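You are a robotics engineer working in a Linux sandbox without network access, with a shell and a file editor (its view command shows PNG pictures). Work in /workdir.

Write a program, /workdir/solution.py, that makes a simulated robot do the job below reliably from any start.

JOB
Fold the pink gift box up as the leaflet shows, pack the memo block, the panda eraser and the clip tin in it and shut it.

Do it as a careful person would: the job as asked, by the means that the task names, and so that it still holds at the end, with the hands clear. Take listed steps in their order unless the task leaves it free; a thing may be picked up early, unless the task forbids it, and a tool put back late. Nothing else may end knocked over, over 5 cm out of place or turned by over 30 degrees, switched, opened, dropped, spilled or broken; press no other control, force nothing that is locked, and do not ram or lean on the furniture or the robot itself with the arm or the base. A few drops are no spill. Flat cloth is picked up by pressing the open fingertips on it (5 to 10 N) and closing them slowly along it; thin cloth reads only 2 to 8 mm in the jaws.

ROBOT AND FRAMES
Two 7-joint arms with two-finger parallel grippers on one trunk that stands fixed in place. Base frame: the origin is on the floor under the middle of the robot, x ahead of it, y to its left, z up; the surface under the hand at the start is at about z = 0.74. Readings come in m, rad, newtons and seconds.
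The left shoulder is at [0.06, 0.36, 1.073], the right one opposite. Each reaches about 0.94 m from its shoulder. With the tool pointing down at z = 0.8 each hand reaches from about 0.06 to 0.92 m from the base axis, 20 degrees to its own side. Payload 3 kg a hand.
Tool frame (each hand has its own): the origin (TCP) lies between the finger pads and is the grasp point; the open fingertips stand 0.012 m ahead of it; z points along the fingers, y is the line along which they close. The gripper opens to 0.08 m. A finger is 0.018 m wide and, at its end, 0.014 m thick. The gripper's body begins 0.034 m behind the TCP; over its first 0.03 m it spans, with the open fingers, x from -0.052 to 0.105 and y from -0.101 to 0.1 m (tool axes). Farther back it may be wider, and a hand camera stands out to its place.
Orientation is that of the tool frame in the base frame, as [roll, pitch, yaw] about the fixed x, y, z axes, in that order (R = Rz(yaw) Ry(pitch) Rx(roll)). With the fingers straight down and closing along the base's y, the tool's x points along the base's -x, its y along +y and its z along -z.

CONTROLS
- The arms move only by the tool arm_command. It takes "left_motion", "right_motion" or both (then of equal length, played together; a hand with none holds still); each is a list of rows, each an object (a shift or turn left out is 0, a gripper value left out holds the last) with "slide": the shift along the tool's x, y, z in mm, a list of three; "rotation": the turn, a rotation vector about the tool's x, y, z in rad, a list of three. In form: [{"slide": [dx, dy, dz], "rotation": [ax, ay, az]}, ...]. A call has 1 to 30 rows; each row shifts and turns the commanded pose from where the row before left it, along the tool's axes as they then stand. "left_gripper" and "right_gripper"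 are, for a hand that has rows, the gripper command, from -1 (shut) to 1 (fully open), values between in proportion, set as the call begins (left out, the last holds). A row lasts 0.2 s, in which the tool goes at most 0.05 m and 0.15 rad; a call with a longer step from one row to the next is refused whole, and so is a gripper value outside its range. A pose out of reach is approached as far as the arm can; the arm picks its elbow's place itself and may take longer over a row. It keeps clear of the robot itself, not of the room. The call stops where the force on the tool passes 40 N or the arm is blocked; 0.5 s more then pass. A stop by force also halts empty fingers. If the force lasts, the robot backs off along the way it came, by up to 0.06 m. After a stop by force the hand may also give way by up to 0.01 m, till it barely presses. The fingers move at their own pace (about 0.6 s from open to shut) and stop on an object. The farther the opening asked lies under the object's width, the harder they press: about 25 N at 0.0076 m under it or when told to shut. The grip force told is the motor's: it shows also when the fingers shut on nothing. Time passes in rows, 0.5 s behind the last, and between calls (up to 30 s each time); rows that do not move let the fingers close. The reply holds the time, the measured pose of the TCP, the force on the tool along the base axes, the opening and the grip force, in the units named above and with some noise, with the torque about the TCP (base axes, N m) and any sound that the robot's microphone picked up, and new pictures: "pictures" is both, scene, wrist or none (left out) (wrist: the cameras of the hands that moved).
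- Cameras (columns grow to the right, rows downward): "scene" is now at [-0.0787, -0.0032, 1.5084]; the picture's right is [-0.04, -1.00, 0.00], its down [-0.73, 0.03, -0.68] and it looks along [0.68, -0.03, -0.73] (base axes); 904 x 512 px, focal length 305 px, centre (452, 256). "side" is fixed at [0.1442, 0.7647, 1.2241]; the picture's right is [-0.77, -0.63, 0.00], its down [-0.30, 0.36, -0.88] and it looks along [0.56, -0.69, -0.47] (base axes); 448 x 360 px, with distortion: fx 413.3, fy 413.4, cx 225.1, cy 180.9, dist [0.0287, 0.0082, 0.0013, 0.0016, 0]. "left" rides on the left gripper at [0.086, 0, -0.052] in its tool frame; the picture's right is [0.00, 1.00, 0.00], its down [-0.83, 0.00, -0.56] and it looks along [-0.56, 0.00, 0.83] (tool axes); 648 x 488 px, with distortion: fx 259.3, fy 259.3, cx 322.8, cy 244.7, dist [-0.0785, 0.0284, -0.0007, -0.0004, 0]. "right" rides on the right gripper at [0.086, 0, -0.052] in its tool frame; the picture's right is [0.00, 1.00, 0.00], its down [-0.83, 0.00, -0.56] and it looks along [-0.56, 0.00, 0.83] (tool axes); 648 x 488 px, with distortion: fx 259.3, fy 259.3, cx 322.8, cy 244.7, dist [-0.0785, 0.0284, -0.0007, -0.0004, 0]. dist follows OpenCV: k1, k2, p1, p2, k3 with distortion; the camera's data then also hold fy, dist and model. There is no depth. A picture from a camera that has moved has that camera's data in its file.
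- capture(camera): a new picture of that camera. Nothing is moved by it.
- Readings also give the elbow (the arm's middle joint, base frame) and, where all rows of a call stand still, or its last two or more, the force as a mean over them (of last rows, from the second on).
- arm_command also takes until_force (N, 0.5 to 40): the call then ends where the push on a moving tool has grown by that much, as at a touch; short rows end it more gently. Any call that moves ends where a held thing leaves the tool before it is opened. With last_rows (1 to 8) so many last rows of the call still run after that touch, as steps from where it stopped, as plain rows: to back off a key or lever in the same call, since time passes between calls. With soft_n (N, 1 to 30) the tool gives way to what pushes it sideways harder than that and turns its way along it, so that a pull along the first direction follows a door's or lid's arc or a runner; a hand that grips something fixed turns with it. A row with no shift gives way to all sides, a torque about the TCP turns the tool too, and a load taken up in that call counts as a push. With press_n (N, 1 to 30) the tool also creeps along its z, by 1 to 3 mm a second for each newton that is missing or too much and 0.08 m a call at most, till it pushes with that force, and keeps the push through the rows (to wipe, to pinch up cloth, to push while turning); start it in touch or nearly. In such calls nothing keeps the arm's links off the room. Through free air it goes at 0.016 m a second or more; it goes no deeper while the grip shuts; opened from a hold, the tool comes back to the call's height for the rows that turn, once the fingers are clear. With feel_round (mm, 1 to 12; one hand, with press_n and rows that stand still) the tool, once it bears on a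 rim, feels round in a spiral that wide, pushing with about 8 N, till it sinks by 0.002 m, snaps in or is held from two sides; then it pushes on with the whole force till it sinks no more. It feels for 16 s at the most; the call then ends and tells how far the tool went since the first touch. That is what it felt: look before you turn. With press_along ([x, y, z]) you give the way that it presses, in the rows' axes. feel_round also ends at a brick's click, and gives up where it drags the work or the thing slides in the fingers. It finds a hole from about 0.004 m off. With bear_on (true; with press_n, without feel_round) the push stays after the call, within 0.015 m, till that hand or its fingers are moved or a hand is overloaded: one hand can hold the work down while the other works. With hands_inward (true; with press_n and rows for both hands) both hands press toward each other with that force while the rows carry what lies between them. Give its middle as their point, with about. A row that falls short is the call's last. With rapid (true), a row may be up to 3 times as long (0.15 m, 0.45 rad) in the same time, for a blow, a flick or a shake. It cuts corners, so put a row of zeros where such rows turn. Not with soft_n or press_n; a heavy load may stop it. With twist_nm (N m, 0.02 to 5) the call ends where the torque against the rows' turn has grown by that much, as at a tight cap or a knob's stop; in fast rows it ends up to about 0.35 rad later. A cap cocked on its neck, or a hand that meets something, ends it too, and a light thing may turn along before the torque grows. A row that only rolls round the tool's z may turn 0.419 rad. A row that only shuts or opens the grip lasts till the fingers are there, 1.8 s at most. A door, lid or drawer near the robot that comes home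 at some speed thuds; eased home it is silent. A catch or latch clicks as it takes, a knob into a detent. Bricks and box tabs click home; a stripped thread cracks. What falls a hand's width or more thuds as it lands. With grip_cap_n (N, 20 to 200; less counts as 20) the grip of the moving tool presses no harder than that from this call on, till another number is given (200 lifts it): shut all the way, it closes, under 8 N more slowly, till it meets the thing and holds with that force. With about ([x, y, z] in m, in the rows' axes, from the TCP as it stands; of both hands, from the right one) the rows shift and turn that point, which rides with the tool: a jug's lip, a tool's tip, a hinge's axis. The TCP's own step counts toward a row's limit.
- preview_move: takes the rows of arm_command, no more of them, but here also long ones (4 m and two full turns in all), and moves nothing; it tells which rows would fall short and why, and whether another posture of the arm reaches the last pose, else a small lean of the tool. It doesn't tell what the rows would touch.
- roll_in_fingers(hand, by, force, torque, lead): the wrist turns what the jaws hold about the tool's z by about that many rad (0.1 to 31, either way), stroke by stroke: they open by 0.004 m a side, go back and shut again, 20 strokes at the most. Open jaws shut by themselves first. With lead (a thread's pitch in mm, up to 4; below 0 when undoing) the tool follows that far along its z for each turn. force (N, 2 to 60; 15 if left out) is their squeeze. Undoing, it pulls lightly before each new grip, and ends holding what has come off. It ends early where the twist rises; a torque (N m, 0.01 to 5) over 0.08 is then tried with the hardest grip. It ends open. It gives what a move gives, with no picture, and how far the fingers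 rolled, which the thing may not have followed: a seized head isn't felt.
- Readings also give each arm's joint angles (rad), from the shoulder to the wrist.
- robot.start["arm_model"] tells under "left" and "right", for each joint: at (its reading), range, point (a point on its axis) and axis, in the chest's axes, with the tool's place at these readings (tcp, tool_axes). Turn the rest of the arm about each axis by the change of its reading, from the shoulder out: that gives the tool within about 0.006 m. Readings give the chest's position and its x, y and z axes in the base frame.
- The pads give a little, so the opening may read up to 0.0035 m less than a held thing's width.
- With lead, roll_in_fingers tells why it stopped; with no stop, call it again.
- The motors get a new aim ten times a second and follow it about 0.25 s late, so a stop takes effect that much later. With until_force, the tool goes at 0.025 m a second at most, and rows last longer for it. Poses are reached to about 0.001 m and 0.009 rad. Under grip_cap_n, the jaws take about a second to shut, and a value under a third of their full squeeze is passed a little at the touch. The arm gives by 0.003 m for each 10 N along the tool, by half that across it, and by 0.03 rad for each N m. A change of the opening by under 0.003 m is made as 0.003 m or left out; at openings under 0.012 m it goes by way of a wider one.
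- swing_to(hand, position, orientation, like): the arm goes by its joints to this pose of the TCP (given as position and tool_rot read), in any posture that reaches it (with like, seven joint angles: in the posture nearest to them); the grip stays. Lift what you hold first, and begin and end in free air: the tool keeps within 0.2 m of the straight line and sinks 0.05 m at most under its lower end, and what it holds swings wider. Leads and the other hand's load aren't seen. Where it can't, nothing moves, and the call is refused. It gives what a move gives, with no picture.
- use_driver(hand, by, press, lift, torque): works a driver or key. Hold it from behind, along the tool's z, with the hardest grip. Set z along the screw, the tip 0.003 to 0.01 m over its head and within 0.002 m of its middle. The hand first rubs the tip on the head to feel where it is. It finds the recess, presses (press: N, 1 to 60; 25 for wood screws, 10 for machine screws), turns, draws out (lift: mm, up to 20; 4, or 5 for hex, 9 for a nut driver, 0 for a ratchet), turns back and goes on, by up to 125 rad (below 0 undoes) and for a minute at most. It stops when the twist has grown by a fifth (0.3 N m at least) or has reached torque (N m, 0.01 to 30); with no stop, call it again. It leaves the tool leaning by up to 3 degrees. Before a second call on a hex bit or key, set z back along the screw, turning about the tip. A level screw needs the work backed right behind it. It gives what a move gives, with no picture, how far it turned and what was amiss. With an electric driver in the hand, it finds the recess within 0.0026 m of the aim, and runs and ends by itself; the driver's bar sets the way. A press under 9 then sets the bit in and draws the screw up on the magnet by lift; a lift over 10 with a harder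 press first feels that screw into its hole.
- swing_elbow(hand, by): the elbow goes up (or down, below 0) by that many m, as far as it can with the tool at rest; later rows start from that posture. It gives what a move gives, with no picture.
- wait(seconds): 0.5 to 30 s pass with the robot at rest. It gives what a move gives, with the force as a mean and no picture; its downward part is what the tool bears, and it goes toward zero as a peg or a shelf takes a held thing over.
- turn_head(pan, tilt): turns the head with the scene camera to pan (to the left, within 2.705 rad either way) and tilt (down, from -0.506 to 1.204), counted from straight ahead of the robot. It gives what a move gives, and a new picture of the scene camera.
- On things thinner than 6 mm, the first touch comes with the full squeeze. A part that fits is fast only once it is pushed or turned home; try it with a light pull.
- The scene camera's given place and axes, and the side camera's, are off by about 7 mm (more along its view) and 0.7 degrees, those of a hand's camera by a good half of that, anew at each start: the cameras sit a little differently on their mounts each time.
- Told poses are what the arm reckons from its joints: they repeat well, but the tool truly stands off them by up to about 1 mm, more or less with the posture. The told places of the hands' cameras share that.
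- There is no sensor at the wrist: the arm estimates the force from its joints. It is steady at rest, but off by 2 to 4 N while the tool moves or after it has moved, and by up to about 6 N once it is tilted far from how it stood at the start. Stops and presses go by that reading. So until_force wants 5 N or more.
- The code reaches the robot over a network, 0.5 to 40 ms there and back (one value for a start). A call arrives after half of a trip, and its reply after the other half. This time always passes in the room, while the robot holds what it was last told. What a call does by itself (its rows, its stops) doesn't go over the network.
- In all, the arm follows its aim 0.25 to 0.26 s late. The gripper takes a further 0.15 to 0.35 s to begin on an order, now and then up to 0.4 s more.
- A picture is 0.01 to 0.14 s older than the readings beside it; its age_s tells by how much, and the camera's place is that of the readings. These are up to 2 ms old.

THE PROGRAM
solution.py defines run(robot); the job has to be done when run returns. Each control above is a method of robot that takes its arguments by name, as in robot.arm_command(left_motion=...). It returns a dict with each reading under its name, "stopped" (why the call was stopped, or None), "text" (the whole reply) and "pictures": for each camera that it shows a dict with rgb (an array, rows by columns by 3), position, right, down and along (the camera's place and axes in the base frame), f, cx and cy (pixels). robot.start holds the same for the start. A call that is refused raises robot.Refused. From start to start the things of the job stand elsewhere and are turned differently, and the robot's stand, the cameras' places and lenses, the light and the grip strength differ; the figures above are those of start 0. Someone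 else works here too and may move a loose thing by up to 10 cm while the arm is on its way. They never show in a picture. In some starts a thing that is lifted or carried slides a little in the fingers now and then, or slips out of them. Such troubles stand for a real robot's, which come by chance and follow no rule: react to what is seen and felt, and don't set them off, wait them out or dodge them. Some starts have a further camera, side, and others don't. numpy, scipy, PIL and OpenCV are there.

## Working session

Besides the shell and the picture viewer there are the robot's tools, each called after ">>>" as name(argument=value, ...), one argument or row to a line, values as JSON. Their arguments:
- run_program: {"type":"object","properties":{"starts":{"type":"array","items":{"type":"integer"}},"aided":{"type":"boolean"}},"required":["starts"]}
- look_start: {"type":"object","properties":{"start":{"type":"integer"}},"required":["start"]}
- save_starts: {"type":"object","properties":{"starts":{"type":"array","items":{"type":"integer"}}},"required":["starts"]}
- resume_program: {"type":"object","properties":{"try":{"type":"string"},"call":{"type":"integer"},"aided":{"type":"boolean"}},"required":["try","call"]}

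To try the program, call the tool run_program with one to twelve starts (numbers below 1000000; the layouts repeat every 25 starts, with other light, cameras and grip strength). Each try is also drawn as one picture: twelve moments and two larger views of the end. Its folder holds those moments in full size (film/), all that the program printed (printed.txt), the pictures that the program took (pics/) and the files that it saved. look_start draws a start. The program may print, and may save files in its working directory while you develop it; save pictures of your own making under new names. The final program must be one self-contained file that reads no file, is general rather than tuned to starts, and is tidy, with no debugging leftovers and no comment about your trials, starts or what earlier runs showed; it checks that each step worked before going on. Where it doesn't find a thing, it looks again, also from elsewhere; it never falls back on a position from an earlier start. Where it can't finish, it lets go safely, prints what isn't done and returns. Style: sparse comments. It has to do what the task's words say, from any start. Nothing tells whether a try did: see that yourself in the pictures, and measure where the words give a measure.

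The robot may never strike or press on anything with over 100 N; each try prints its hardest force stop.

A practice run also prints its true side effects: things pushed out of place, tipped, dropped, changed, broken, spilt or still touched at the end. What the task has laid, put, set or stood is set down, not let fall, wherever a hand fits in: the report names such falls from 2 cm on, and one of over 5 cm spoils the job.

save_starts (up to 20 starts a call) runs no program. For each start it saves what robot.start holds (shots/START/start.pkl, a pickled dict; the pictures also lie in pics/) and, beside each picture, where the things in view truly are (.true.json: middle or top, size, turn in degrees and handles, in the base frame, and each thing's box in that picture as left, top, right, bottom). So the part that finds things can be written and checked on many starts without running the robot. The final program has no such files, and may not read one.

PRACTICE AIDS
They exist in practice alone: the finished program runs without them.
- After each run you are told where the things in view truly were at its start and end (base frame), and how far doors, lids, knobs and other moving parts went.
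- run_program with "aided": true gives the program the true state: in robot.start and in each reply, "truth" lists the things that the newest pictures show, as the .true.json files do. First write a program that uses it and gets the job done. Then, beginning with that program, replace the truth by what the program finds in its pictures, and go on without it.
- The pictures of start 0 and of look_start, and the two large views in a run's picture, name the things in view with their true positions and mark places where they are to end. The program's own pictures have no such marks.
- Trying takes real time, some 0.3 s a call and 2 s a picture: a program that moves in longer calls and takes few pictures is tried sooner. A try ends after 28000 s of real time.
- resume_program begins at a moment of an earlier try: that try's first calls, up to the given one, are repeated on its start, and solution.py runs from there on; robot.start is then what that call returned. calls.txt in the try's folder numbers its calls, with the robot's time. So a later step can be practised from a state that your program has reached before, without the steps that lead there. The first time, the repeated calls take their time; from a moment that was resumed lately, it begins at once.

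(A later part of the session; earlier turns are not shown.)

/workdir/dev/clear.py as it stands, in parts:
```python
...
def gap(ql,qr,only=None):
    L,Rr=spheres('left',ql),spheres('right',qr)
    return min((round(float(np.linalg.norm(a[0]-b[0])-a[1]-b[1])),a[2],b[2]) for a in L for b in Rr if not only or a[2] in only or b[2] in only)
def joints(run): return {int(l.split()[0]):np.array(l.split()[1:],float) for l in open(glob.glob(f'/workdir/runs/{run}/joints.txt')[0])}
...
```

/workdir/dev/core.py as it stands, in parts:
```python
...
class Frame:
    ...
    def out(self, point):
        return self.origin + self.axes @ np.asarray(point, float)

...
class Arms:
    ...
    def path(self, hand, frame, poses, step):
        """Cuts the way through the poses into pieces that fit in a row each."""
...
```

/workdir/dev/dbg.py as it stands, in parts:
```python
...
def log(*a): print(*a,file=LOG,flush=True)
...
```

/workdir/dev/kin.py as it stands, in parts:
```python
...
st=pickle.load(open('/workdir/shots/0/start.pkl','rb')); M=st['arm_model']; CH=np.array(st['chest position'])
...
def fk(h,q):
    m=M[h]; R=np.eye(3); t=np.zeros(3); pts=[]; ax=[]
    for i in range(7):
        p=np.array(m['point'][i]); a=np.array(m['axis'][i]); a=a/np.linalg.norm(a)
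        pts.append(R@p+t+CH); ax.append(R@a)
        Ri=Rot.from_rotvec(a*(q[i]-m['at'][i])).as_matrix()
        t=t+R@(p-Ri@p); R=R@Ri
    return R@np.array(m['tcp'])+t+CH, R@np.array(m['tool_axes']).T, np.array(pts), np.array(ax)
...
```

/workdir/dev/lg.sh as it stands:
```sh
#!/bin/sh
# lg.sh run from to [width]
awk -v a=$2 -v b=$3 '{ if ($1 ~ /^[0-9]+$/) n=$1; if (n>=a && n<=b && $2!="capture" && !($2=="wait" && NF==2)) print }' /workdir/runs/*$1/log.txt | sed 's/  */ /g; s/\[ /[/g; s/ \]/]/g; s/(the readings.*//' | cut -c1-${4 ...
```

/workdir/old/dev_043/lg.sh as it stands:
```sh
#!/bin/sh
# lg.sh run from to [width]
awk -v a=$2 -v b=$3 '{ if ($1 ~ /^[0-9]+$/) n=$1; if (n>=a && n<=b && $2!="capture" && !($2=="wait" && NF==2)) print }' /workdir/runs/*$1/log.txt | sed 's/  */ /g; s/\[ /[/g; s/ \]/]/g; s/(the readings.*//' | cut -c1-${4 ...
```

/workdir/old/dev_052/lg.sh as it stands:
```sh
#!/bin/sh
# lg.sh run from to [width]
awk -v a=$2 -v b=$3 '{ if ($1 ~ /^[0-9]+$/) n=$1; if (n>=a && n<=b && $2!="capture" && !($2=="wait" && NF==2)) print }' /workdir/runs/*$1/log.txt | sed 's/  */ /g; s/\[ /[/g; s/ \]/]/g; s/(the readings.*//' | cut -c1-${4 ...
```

```bash
cd /workdir; cat > dev/sw.py <<'E'
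import sys; sys.path.insert(0,'/workdir/dev')
from clear import *
def off(h,q):
    x,R,P,A=fk(h,q); d=(P[4]-P[0])[:2]; d/=np.linalg.norm(d); return int(1000*(P[3]-P[0])[:2]@[-d[1],d[0]])*(1 if h=='left' else -1)
if __name__=='__main__':
  for run in sys.argv[1:]:
    J=joints(run); st={int(m[1]):m[0] for m in re.findall(r'STAGE (\w+) .* call (\d+)',open(f'/workdir/runs/{run}/log.txt').read())}
    ks=sorted(st)+[9999]; out=[]
    for a,b in zip(ks,ks[1:]):
        L=[off('left',q[:7]) for n,q in J.items() if a<n<=b]; Rr=[off('right',q[7:]) for n,q in J.items() if a<n<=b]
        out.append('%s L%d..%d R%d..%d'%(st[a][-4:],min(L),max(L),min(Rr),max(Rr)))
    print(run,*out,sep='|')
E
python dev/sw.py 055_start{0,3,4,7,19}; python - <<'E'
import sys; sys.path.insert(0,'/workdir/dev')
from sw import *
np.set_printoptions(precision=2)
for r,ns in (('19',(279,280,281)),('7',(356,357)),('4',(78,222,352))):
    J=joints('055_start'+r)
    for n in ns: print(r,n,J[n][:7],off('left',J[n][:7]),off('right',J[n][7:]),gap(J[n][:7],J[n][7:]))
E
dev/lg.sh 055_start3 397 403 260; dev/lg.sh 055_start19 274 279
```

```text
055_start0|pare L-5..11 R9..58|ides L0..38 R19..69|ears L-4..3 R28..51|ears L-4..0 R46..64|ront L-4..3 R13..46|ront L-4..-1 R-46..90|_lid L-3..110 R-51..0|back L-37..89 R0..67|_all L-6..-6 R-21..64|shut L-33..29 R0..162
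055_start3|pare L-15..18 R0..17|ides L3..40 R7..46|ears L3..27 R22..30|ears L7..20 R25..47|ront L19..32 R0..29|ront L14..24 R-70..72|_lid L0..109 R-83..-17|back L-41..93 R-17..20|_all L-13..5 R-89..10|shut L-38..35 R-63..129
055_start4|pare L-26..10 R3..44|ides L-23..9 R23..56|ears L-39..-8 R27..44|ears L-40..-11 R40..59|ront L-45..-28 R9..42|ront L-39..-24 R-48..84|_lid L-188..0 R-54..22|back L-187..22 R21..120|_all L-33..-31 R3..117|shut L-34..276 R26..215
055_start7|pare L-6..7 R-16..41|ides L1..43 R18..70|ears L3..17 R30..49|ears L4..10 R43..62|ront L10..22 R11..45|ront L9..16 R-74..88|_lid L1..138 R-83..-13|back L-42..104 R-13..37|_all L-7..-7 R-27..33|shut L-39..36 R-8..156
055_start19|pare L-17..15 R7..48|ides L6..38 R31..65|ears L5..28 R44..52|ears L7..20 R44..63|ront L20..32 R13..45|ront L14..22 R-45..90|_lid L2..132 R-55..-1|back L-29..95 R-1..60|_all L-5..-4 R-35..57|shut L-28..32 R-23..111
19 279 [-0.88  0.49  0.67  2.77 -0.27  0.05 -1.56] 101 -3 (68, 'fore', 'fore')
19 280 [-0.88  0.49  0.67  2.76 -0.27  0.06 -1.56] 101 -3 (66, 'fore', 'fore')
19 281 [-0.9   0.49  0.69  2.76 -0.27  0.06 -1.56] 104 -3 (68, 'fore', 'fore')
7 356 [-0.92  0.5   0.68  2.77 -0.29  0.06 -1.55] 105 -17 (65, 'fore', 'fore')
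7 357 [-0.92  0.5   0.69  2.77 -0.29  0.06 -1.55] 105 -16 (64, 'fore', 'fore')
4 78 [ 0.35  0.89 -0.18  1.49  0.19  0.79 -1.68] -23 55 (32, 'fore', 'wrist')
4 222 [ 0.58  0.58 -0.29  2.23  0.93  0.44 -0.53] -43 16 (21, 'fore', 'hand')
4 352 [ 1.22  0.5  -1.07  2.67  1.43  0.74 -2.69] -134 -3 (8, 'fore', 'fore')
397 l [0.5 259.5 130.3] F [1 3 -2] w3/24N |o18 [-2 1 4] -1 2 lf=53 fw=90 rfe=91 lfe=91 l=14 
398 l [0.6 176.2 204.4] F [0 2 -2] w3/23N |o17 [-2 1 3] -1 1 lf=37 fw=90 rfe=90 lfe=90 l=14 
399 l [0.2 79.2 228.2] e[0.2 13.4 -0.4] ea2 F [0 2 0] w3/23N |o17 [-1 2 3] 0 1 lf=24 l=10 left hand out of reach, approached as far as the arm can: row 15 (row 15: the arm would meet the other arm; short by 0.005 m and 0.017 rad)
400 wait l=10
401 l [0.2 79.1 228.1] e[0.2 -131.1 73.4] ea26 F [-1 2 0] w3/24N |o17 [-1 2 3] 0 1 left hand out of reach, approached as far as the arm can: row 1 (row 1: the arm would meet the other arm; short by 0.001 m and 0.07 rad)
403 l [0.9 79.3 228.2] F [0 1 -1] w40 |o17 [-1 2 2] 0 1 lf=45 l=6 
274 swing_elbow 
275 l [-145.6 254.9 29.8] F [0 -1 0] w0/20N |o27 [2 1 2] 1 
276 l [-145.7 254.4 20.1] F [-1 -1 0] w0/20N |o27 [2 1 2] 1 
277 l [-145.5 254.9 14.6] e[-0. -0.2 4.9] F [0 -1 -1] w0/20N |o27 [2 1 2] 1 TOUCH
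278 l [-145.3 255.4 15.] F [0 0 -1] w0/20N |o26 [2 1 2] 1 
279 l [-145.7 255.2 15.5] F [0 -1 -2] w0/20N |o26 [2 1 2] 1 
```

```bash
cd /workdir; ls; ls dev; wc -l dev/*.py; cat dev/r.sh; cat dev/core.py
```

```text
__pycache__
build.sh
dev
dev_old
joints.txt
log.txt
old
pics
runs
shots
solution.py
start0
base0.py
base1.py
clear.py
core.py
dbg.py
ev.py
fault.py
fold.py
job0.py
job1.py
kin.py
lg.sh
lib.py
m.py
main.py
maps.py
p.py
p_full.py
p_main.py
pack.py
r.sh
see.py
shape.py
sw.py
t1.py
t10.py
t11.py
t12.py
t13.py
t14.py
t15.py
t2.py
t3.py
t4.py
t5.py
t6.py
t7.py
t8.py
t9.py
v.py
    25 dev/base0.py
    65 dev/base1.py
    25 dev/clear.py
   172 dev/core.py
    77 dev/dbg.py
    13 dev/ev.py
    20 dev/fault.py
   216 dev/fold.py
   241 dev/job0.py
   190 dev/job1.py
    48 dev/kin.py
    20 dev/lib.py
    15 dev/m.py
    24 dev/main.py
    21 dev/maps.py
    10 dev/p.py
    44 dev/p_full.py
    10 dev/p_main.py
   147 dev/pack.py
   263 dev/see.py
    91 dev/shape.py
    12 dev/sw.py
    17 dev/t1.py
    16 dev/t10.py
    11 dev/t11.py
    17 dev/t12.py
    10 dev/t13.py
    20 dev/t14.py
    17 dev/t15.py
    17 dev/t2.py
    12 dev/t3.py
    18 dev/t4.py
    13 dev/t5.py
    14 dev/t6.py
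     3 dev/t7.py
    19 dev/t8.py
     7 dev/t9.py
     8 dev/v.py
  1968 total
#!/bin/sh
# r.sh [state from to]
cd /workdir
if [ -n "$1" ]; then sed -i "s#^RESUME=.*#RESUME=('$1',$2,$3)#" dev/p.py; else sed -i "s#^RESUME=.*#RESUME=None#" dev/p.py; fi
sh build.sh
import contextlib
import copy
import re
from collections import namedtuple

import numpy as np
import cv2
from scipy.ndimage import map_coordinates
from scipy.spatial.transform import Rotation

HANDS = ("left", "right")
UP = np.array([0.0, 0.0, 1.0])
TIP = 11.7                      # fingertips ahead of the TCP; all lengths are in mm
FINGER = (8.7, 13.5)            # a fingertip's half width and its thickness
CARD = 3.0


def vec(*parts):
    return np.array(parts, float)


def turn(axis, degrees):
    return Rotation.from_rotvec(np.radians(degrees) * np.asarray(axis, float)).as_matrix()


def rx(degrees):
    return turn((1, 0, 0), degrees)


def ry(degrees):
    return turn((0, 1, 0), degrees)


def rz(degrees):
    return turn((0, 0, 1), degrees)


def sind(degrees):
    return np.sin(np.radians(degrees))


def cosd(degrees):
    return np.cos(np.radians(degrees))


ALONG = np.diag([-1.0, 1.0, -1.0])      # fingers down, closing along y
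ACROSS = {"left": rz(-90) @ ALONG, "right": rz(90) @ ALONG}     # closing along x, camera outward


class Failed(Exception):
    """The job can't go on."""


class Stuck(Exception):
    """A move ran into something or fell short."""


class Frame:
    """A place on the table and a heading."""

    def __init__(self, x, y, z, yaw):
        self.origin, self.yaw, self.axes = vec(x, y, z), yaw, rz(yaw)

    def out(self, point):
        return self.origin + self.axes @ np.asarray(point, float)

    def into(self, point):
        return self.axes.T @ (np.asarray(point, float) - self.origin)

    def distance(self, other):
        """About how far a point of the box lies from its place in the other frame."""
        return np.linalg.norm(self.origin - other.origin) + 2 * abs(self.yaw - other.yaw)


WORLD = Frame(0, 0, 0, 0)


class Arms:
    """Moves the hands through poses given in a frame."""

    def __init__(self, robot):
        self.robot = robot
        self.reply = robot.start
        self.aim = {hand: self.pose(hand) for hand in HANDS}
        self.bearing, self.sounds = set(), []

    def pose(self, hand):
        rot = Rotation.from_euler("xyz", self.reply[hand + "_tool_rot"]).as_matrix()
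        return 1000 * vec(*self.reply[hand + "_position"]), rot

    def force(self, hand):
        return vec(*self.reply[hand + "_force"])

    def opening(self, hand):
        return 1000 * self.reply[hand + "_gripper_width"]

    def note(self, reply):
        self.reply = reply
        self.sounds += re.findall(r"heard: (.*)", reply["text"])
        return reply

    def call(self, hand, rows, opening=None, **options):
        if opening is not None:
            options[hand + "_gripper"] = float(np.clip(opening / 40 - 1, -1, 1))
        reply = self.note(self.robot.arm_command(**{hand + "_motion": rows}, **options))
        if re.search("passed its limit|was blocked|leant on", reply["text"]):
            self.settle(hand)
            raise Stuck(reply["stopped"] or "an arm met something")
        return reply

    def wait(self, seconds):
        self.note(self.robot.wait(seconds=seconds))

    def path(self, hand, frame, poses, step):
        """Cuts the way through the poses into pieces that fit in a row each."""
        start, rot = self.aim[hand]
        path = []
        for point, axes in poses:
            end, goal = frame.out(point), frame.axes @ axes
            twist = Rotation.from_matrix(rot.T @ goal).as_rotvec()
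            count = int(np.ceil(max(1, np.linalg.norm(end - start) / step, np.linalg.norm(twist) / 0.12)))
            path += [(start + (end - start) * s, rot @ Rotation.from_rotvec(twist * s).as_matrix())
                     for s in np.linspace(0, 1, count + 1)[1:]]
            start, rot = end, goal
        return path

    def rows(self, hand, path):
        rows = []
        for end, goal in path:
            start, rot = self.aim[hand]
            rows.append({"slide": (rot.T @ (end - start)).tolist(),
                         "rotation": Rotation.from_matrix(rot.T @ goal).as_rotvec().tolist()})
            self.aim[hand] = end, goal
        return rows

    def move(self, hand, frame, poses, step=35, carrying=False, slack=5, **options):
        """Returns False if a touch that was asked for, or the loss of a load, ended the move."""
        self.let_up(hand)
        path = self.path(hand, frame, poses, step)
        while path:
            reply = self.call(hand, self.rows(hand, path[:30]), **options)
            why, done = reply["stopped"] or "", 30
            short = [1000 * float(metres) for metres in re.findall(r"short by ([\d.]+) m", reply["text"])]
            touched = "as much as was asked" in reply["text"]
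            if why or short or touched:
                self.settle(hand)
            if "held thing" in why and not carrying:        # card that springs off the fingers
                done = min(int(re.search(r"in row (\d+)", reply["text"]).group(1)), len(path) - 1)
            elif why or touched:
                return False
            elif max(short, default=0) > slack:
                raise Stuck("a pose is out of reach")
            path = self.path(hand, WORLD, path[done:], 49)
        return True

    def settle(self, hand):
        self.aim[hand] = self.pose(hand)

    def grip(self, hand, opening):
        self.call(hand, [{}] * 4, opening)

    def bear_on(self, hand, newtons):
        self.bearing.add(hand)
        self.call(hand, [{}] * 8, press_n=newtons, bear_on=True, press_along=(self.aim[hand][1].T @ -UP).tolist())
        self.settle(hand)

    def let_up(self, hand):
        """Ends a lasting press. Its depth is part of the robot's aim, so the aim is taken anew."""
        if hand in self.bearing:
            self.bearing.discard(hand)
            self.call(hand, [{"slide": (self.aim[hand][1].T @ UP * 25).tolist()}, {}])
            self.settle(hand)
```

```bash
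cd /workdir; cat dev/shape.py dev/job0.py
```

```text
# The blank, in the box's frame: u away from the robot, v toward the lid, origin under the base's middle.
SIDE, END, WALL = 91.5, 81.6, 49.0      # the base's half sizes and the walls' height
EAR, ROLL, FRONT = 78.2, 6.8, 102.0     # the ears' creases; the wall top; front wall to inner wall's edge
LID, FLAP, WING, LID_SIDE, TAB = 153.0, 40.4, 38.0, 87.0, 3.2
TABLE, TRAY, TRAY_FLOOR = 740.0, (270, 120), 744.0
U, V = vec(1, 0, 0), vec(0, 1, 0)
SIDES = {1: "far", -1: "near"}
ENDS = {1: "back", -1: "front"}


def both_halves(*half):
    return list(half) + [(-u, v) for u, v in reversed(half)]


def panels():
    """Each panel's parent, a point of its crease, the way out from the crease, and its outline."""
    rim, top = END + WALL, END + WALL + LID
    found = {
        "base": (None, None, None, both_halves((SIDE, -END), (SIDE, END))),
        "front": ("base", -END * V, -V, both_halves((SIDE, -rim), (SIDE, -END))),
        "top": ("front", -rim * V, -V, both_halves((87, -rim - ROLL), (87, -rim))),
        "inner": ("top", -(rim + ROLL) * V, -V, both_halves((87, -END - FRONT), (87, -rim - ROLL))),
        "back": ("base", END * V, V, both_halves((SIDE, END), (SIDE, rim))),
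        "lid": ("back", rim * V, V, both_halves((LID_SIDE, rim), (LID_SIDE, top))),
        "flap": ("lid", top * V, V, both_halves((81.5, top), (69.5, top + FLAP))),
    }
    for s, side in SIDES.items():
        found[side] = ("base", s * SIDE * U, s * U,
                       [(s * u, v) for u, v in ((SIDE, -EAR), (SIDE + WALL, -EAR), (SIDE + WALL, EAR), (SIDE, EAR))])
        found[side + " wing"] = ("lid", s * LID_SIDE * U, s * U, [(s * u, v) for u, v in (
            (87, 137), (100, 143), (112, 154.5), (122, 169.5), (127, 184), (127, 263), (87, 277.5))])
        for e, end in ENDS.items():
            found[f"{side} {end} ear"] = (side, e * EAR * V, e * V, [(s * u, e * v) for u, v in (
                (94, EAR), (139.5, EAR), (137, 124), (126, 136), (94, 136))])
    return found


PANELS = panels()
SLOTS = [[(s * 31.5, -75.5), (s * 69, -75.5), (s * 69, -71), (s * 31.5, -71)] for s in SIDES]


def folded(angles):
    """Each panel's rotation and shift in the box's frame."""
    places = {"base": (np.eye(3), np.zeros(3))}
    for name, (parent, point, out, _) in PANELS.items():
        if parent:
            pivot = point + UP * CARD / 2
            sine, cosine = sind(angles.get(name, 0)), cosd(angles.get(name, 0))
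            rot = np.eye(3) + np.outer((cosine - 1) * out + sine * UP, out) + np.outer((cosine - 1) * UP - sine * out, UP)
            places[name] = places[parent][0] @ rot, places[parent][0] @ (pivot - rot @ pivot) + places[parent][1]
    return places


def within(outline, points):
    corners = vec(*outline)
    ways, offsets = np.roll(corners, -1, 0) - corners, points[:, None, :2] - corners
    sides = ways[:, 0] * offsets[..., 1] - ways[:, 1] * offsets[..., 0]
    return (sides >= 0).all(1) | (sides <= 0).all(1)


def edge_points(spacing=5.0):
    """Points along the edges of the panels and slots: panel, place, way along, way out, and whether it is a cut."""
    found = []
    loops = [(name, panel[3], 1) for name, panel in PANELS.items()] + [("base", slot, -1) for slot in SLOTS]
    for name, outline, sense in loops:
        corners = np.c_[vec(*outline), np.zeros(len(outline))]
        for start, end in zip(corners, np.roll(corners, -1, 0)):
            length = np.linalg.norm(end - start)
            way = (end - start) / length
            out = np.cross(way, UP) * np.sign(np.cross(way, UP) @ (start - corners.mean(0))) * sense
            for s in np.arange(length % spacing / 2 + spacing / 2, length - 2, spacing):
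                point = start + way * s
                if name == "inner" and out[1] < -0.9 and 33 < abs(point[0]) < 68:
                    point = point + TAB * out
                cut = sense < 0 or not any(within(panel[3], (point + 4 * out)[None]) for panel in PANELS.values())
                found.append((name, point, way, out, cut))
    return map(np.array, zip(*found))


EDGE_NAMES, EDGE_POINTS, EDGE_WAYS, EDGE_OUTS, EDGE_CUTS = edge_points()


def placed(box, places, names, points):
    """Points of the flat blank, folded and put in the room."""
    out = np.empty_like(points)
    for name, (rot, shift) in places.items():
        own = names == name
        out[own] = points[own] @ rot.T + shift
    return box.origin + out @ box.axes.T


LEFT, RIGHT = ACROSS["left"], ACROSS["right"]
OTHER = {"left": "right", "right": "left"}
LOOKOUT = {"left": (vec(0, 70, 200), LEFT), "right": (vec(0, -120, 200), RIGHT)}
OVER_LID = vec(0, 280, 200), LEFT
OVER_ALL = vec(0, 240, 300), LEFT
HIGH_UP = vec(0, -100, 300), RIGHT
BESIDE = vec(-60, 20, 260), ALONG
AT_FRONT = vec(0, -190, 170), rx(20) @ RIGHT
SHOULDER, REACH = vec(60, -360), 780    # the right shoulder, and how far that hand reaches upright


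class Worker:
    """Keeps track of the box, and moves the hands in its frame."""

    def __init__(self, robot):
        self.robot, self.arms = robot, Arms(robot)
        self.mounts = {camera: np.zeros(6) for camera in ("scene", *HANDS)}
        self.box, self.angles = Frame(600, 100, TABLE, 0), {}
        self.goal = self.tray = self.edge = None

    def go(self, hand, *poses, **options):
        return self.arms.move(hand, self.box, poses, **options)

    def where(self, hand):
        return self.box.into(self.arms.pose(hand)[0])

    def above(self, hand, height):
        point, rot = self.arms.aim[hand]
        point = self.box.into(point)
        return vec(point[0], point[1], max(height, point[2])), self.box.axes.T @ rot

    def visit(self, hand, point, axes, height=110, slack=5, **options):
        """Goes up, over and down to a pose."""
        self.arms.let_up(hand)
        over = vec(point[0], point[1], max(height, point[2]))
        self.go(hand, self.above(hand, height), (over, axes), (point, axes), slack=np.inf, **options)
        if np.linalg.norm(self.where(hand) - point) > 2.5:
            self.arms.settle(hand)
            self.go(hand, (point, axes), slack=slack)

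    def park(self, hand, point, axes):
        self.visit(hand, point, axes, height=min(point[2], 230), slack=np.inf, opening=80)

    def elbow_out(self, point, axes):
        """Turns the left forearm away from the right one, with the hand at a pose."""
        self.visit("left", point, axes)
        if 1000 * self.arms.reply["left_elbow"][1] < (self.box.out(point)[1] - SHOULDER[1]) / 2 + 110:
            with contextlib.suppress(self.robot.Refused):
                self.arms.note(self.robot.swing_elbow(hand="left", by=-0.025))
                self.arms.settle("left")

    def retreat(self):
        for hand in HANDS * 2:
            with contextlib.suppress(Stuck):
                self.arms.let_up(hand)
                self.go(hand, self.above(hand, 150), step=15, slack=np.inf)

    def persist(self, act, check, complaint, tries=4):
        """Does a step till a look shows that it is done."""
        for attempt in range(tries):
            try:
                act(attempt)
            except Stuck:
                self.retreat()
            try:
                if check():
                    return
            except Stuck:
                self.retreat()
        raise Failed(complaint)

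    def view(self, camera):
        return View(camera, self.robot.capture(camera=camera)["pictures"][camera], self.mounts[camera])

    def view_from(self, hand, point, axes):
        self.park(hand, point, axes)
        self.arms.wait(0.5)
        return self.view(hand)

    def fit(self, view, angles, ranges):
        fits = [measure(view, self.box, angles, ranges)]
        if fits[0].share < 0.62:
            rough = self.box
            for span, swing in ((140, 36), (40, 9)):
                rough = search_box([view], rough, angles, span, swing)[1]
            fits.append(measure(view, rough, angles, ranges))
        return max(fits, key=lambda fit: fit.good * fit.share)

    def look(self, hand, ranges=None, pose=None, guesses=({},)):
        """Brings the box's place and angles up to date. Returns how far it had moved."""
        point, axes = pose or LOOKOUT[hand]
        for aside in ((0, 0, 0), (-40, 0, 50), (30, 0, 110)):
            view = self.view_from(hand, point + aside, axes)
            fit = max((self.fit(view, {**self.angles, **guess}, ranges or {}) for guess in guesses),
                      key=lambda fit: fit.matched * fit.share)
            if fit.good:
                moved = fit.box.distance(self.box)
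                self.box = fit.box
                self.angles = {name: angle for name, angle in fit.angles.items() if name in self.angles or abs(angle) > 3}
                return moved
        raise Failed("the box can't be made out")

    def angle(self, name):
        return self.angles.get(name, 0)

    def least(self, names):
        return min(map(self.angle, names))

    def touch(self, hand, point, axes, opening):
        """Lowers the fingertips on the card. Returns whether they met it at the point's height."""
        self.visit(hand, vec(point[0], point[1], TIP + WALL + 12), axes, opening=opening)
        if self.go(hand, (point + UP * (TIP + 8), axes), step=5, until_force=9):
            self.go(hand, (point + UP * (TIP - 6), axes), step=2.5, until_force=6)
        return abs(self.where(hand)[2] - point[2] - TIP) < 7

    def secure(self, hand, point, axes, ranges=None, pose=None, newtons=24, opening=80):
        """One hand holds the card down, and the other looks whether it still lies where it was."""
        other = OTHER[hand]
        pose = pose or LOOKOUT[other]
        for _ in range(3):
            if self.box.distance(self.goal) > 60:
                self.shift() if self.angle("far") > 70 else self.lay_out()
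            self.park(other, *pose)
            held = self.touch(hand, point, axes, opening)
            if held:
                self.arms.bear_on(hand, newtons)
            if self.look(other, ranges, pose) < 14 and held:
                return
            self.park(hand, *LOOKOUT[hand])
        raise Stuck("the box doesn't stay put")

    def find_blank(self):
        views = [View(camera, self.robot.start["pictures"][camera], self.mounts[camera]) for camera in (*HANDS, "scene")]
        for lookout in ((480, 150), (600, 300), (480, 0), None):
            score, self.box = search_box(views, Frame(600, 100, TABLE, 0), {}, 400, 90)
            if score > 0.5:
                return views
            if lookout:
                self.arms.move("left", WORLD, [(vec(*lookout, TABLE + 340), ALONG)], slack=np.inf)
                views = [self.view("left"), self.view("scene")]
        raise Failed("the flat box isn't to be seen")

    def find_tray(self, views):
        rough = search_tray(sorted(views, key=lambda view: view.camera != "right"), (600, -150), 400)[1]
        for x, y in (rough.origin[:2], (600, -200), (650, -380), (720, -120)):
            lookout = vec(x - 60, min(y, self.box.origin[1] - 260), TABLE + 270)
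            self.arms.move("right", WORLD, [(lookout, ALONG)], slack=np.inf)
            self.arms.wait(0.5)
            score, self.tray = search_tray([self.view("right")], (x, y), 200)
            if score > 0.4:
                return
        raise Failed("the tray isn't to be seen")

    def find_edge(self):
        square = rz(-self.box.yaw)
        self.park("right", square @ vec(-30, -260, 220), square @ RIGHT)
        for u, v, height in ((0, 70, 200), (-60, 0, 280), (-100, 60, 330)):
            self.edge = search_edge(self.view_from("left", vec(u, v, height), square @ LEFT), self.box)
            if self.edge:
                return
        raise Failed("the table's edge isn't to be seen")

    def tray_reach(self):
        return self.tray.origin[1] + (block(*TRAY) @ self.tray.axes.T)[:, 1].max()

    def calibrate(self):
        """Finds how the hand cameras sit on their mounts, from turned views of the flat box."""
        poses = {"left": ((0, 70, 200, -90), (-10, 80, 260, 0), (40, 160, 230, -115)),
                 "right": ((-10, -120, 260, 0), (20, -130, 170, 115), (0, -120, 200, 90))}
        for _ in range(3):
            back = rz(-self.box.yaw / 2)
            views = [self.view_from(hand, back @ pose[:3], back @ back @ rz(pose[3]) @ ALONG)
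                     for hand in HANDS for pose in poses[hand]]
            box = search_box(views[:1], self.box, {}, 40, 9)[1]
            for count in (1, 3, 6):
                fit = Fit(views[:count], box, {}, calibrate=HANDS, reaches=(14, 10, 6, 4, 3))
                box = fit.box
            if all(Fit([view.moved(fit.mounts)], box, {}, reaches=(3,)).share > 0.55 for view in views):
                self.box = box
                self.mounts.update(fit.mounts)
                return
            self.box = search_box(views[::-1], self.box, {}, 160, 45)[1]
        raise Failed("the views of the box don't agree")

    def lay_out(self):
        """Drags the flat box under two fingertips till it lies about square where both hands reach it."""
        def drag(attempt):
            way, swing = self.goal.origin - self.box.origin, self.goal.yaw - self.box.yaw
            way = way + V * np.clip((7 * (abs(swing) - 8) - np.linalg.norm(way)) / 2, 0, 80)     # it turns only while it slides
            if not self.touch("left", vec(0, 30, CARD), LEFT, 80):
                return
            grip = self.where("left")
            count = int(np.clip(np.linalg.norm(way) / 5, 8, 27))
            frames = [Frame(*(self.box.origin + 1.1 * way * s), self.box.yaw + np.clip(1.3 * swing, -45, 45) * s ** 1.5)
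                      for s in np.r_[0, 0, np.linspace(0, 1, count)]]
            try:
                self.arms.move("left", WORLD, [(frame.out(grip), frame.axes @ LEFT) for frame in frames], press_n=12)
            finally:
                self.arms.bearing.add("left")
                point, axes = self.arms.pose("left")
                turned = np.degrees(Rotation.from_matrix(axes @ (self.box.axes @ LEFT).T).as_rotvec()[2])
                slid = (point - self.box.out(grip)) * (1, 1, 0)
                self.box = Frame(*(self.box.origin + 0.85 * slid), self.box.yaw + 0.55 * turned)

        def lies_well():
            self.look("left")
            near_edge = vec(-SIDE - WALL, 55, 0)
            way = self.goal.out(near_edge) - self.box.out(near_edge)
            return abs(way[0]) < 18 and abs(self.goal.origin[1] - self.box.origin[1]) < 22 and abs(self.box.yaw) < 13

        self.park("right", self.box.into(self.goal.out(vec(-30, -260, 220))), rz(-self.box.yaw) @ RIGHT)
        if not lies_well():
            self.persist(drag, lies_well, "the box won't slide into reach", tries=8)

    def shift(self):
        """Slides the box to its goal by a wall that stands."""
        if self.angle("inner") > 60:
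            hand, grasp, thickness = "right", (vec(0, -EAR, 28 + TIP), ALONG), 10
        else:
            hand, grasp, thickness = "left", (vec(SIDE, 0, 24 + TIP), LEFT), CARD

        def slide(attempt):
            self.visit(hand, grasp[0] + 35 * UP, grasp[1], opening=36)
            if self.go(hand, grasp, step=5, until_force=8):
                try:
                    self.arms.grip(hand, 0)
                    if -3 < self.arms.opening(hand) - thickness < 6:
                        self.box = self.goal
                        self.go(hand, grasp, step=12)
                finally:
                    self.arms.grip(hand, 36)

        def arrived():
            self.look(hand)
            return self.box.distance(self.goal) < 12

        if self.box.distance(self.goal) > 12:
            self.park(OTHER[hand], *(OVER_LID if hand == "right" else (vec(0, -220, 200), RIGHT)))
            self.persist(slide, arrived, "the box won't slide")
```

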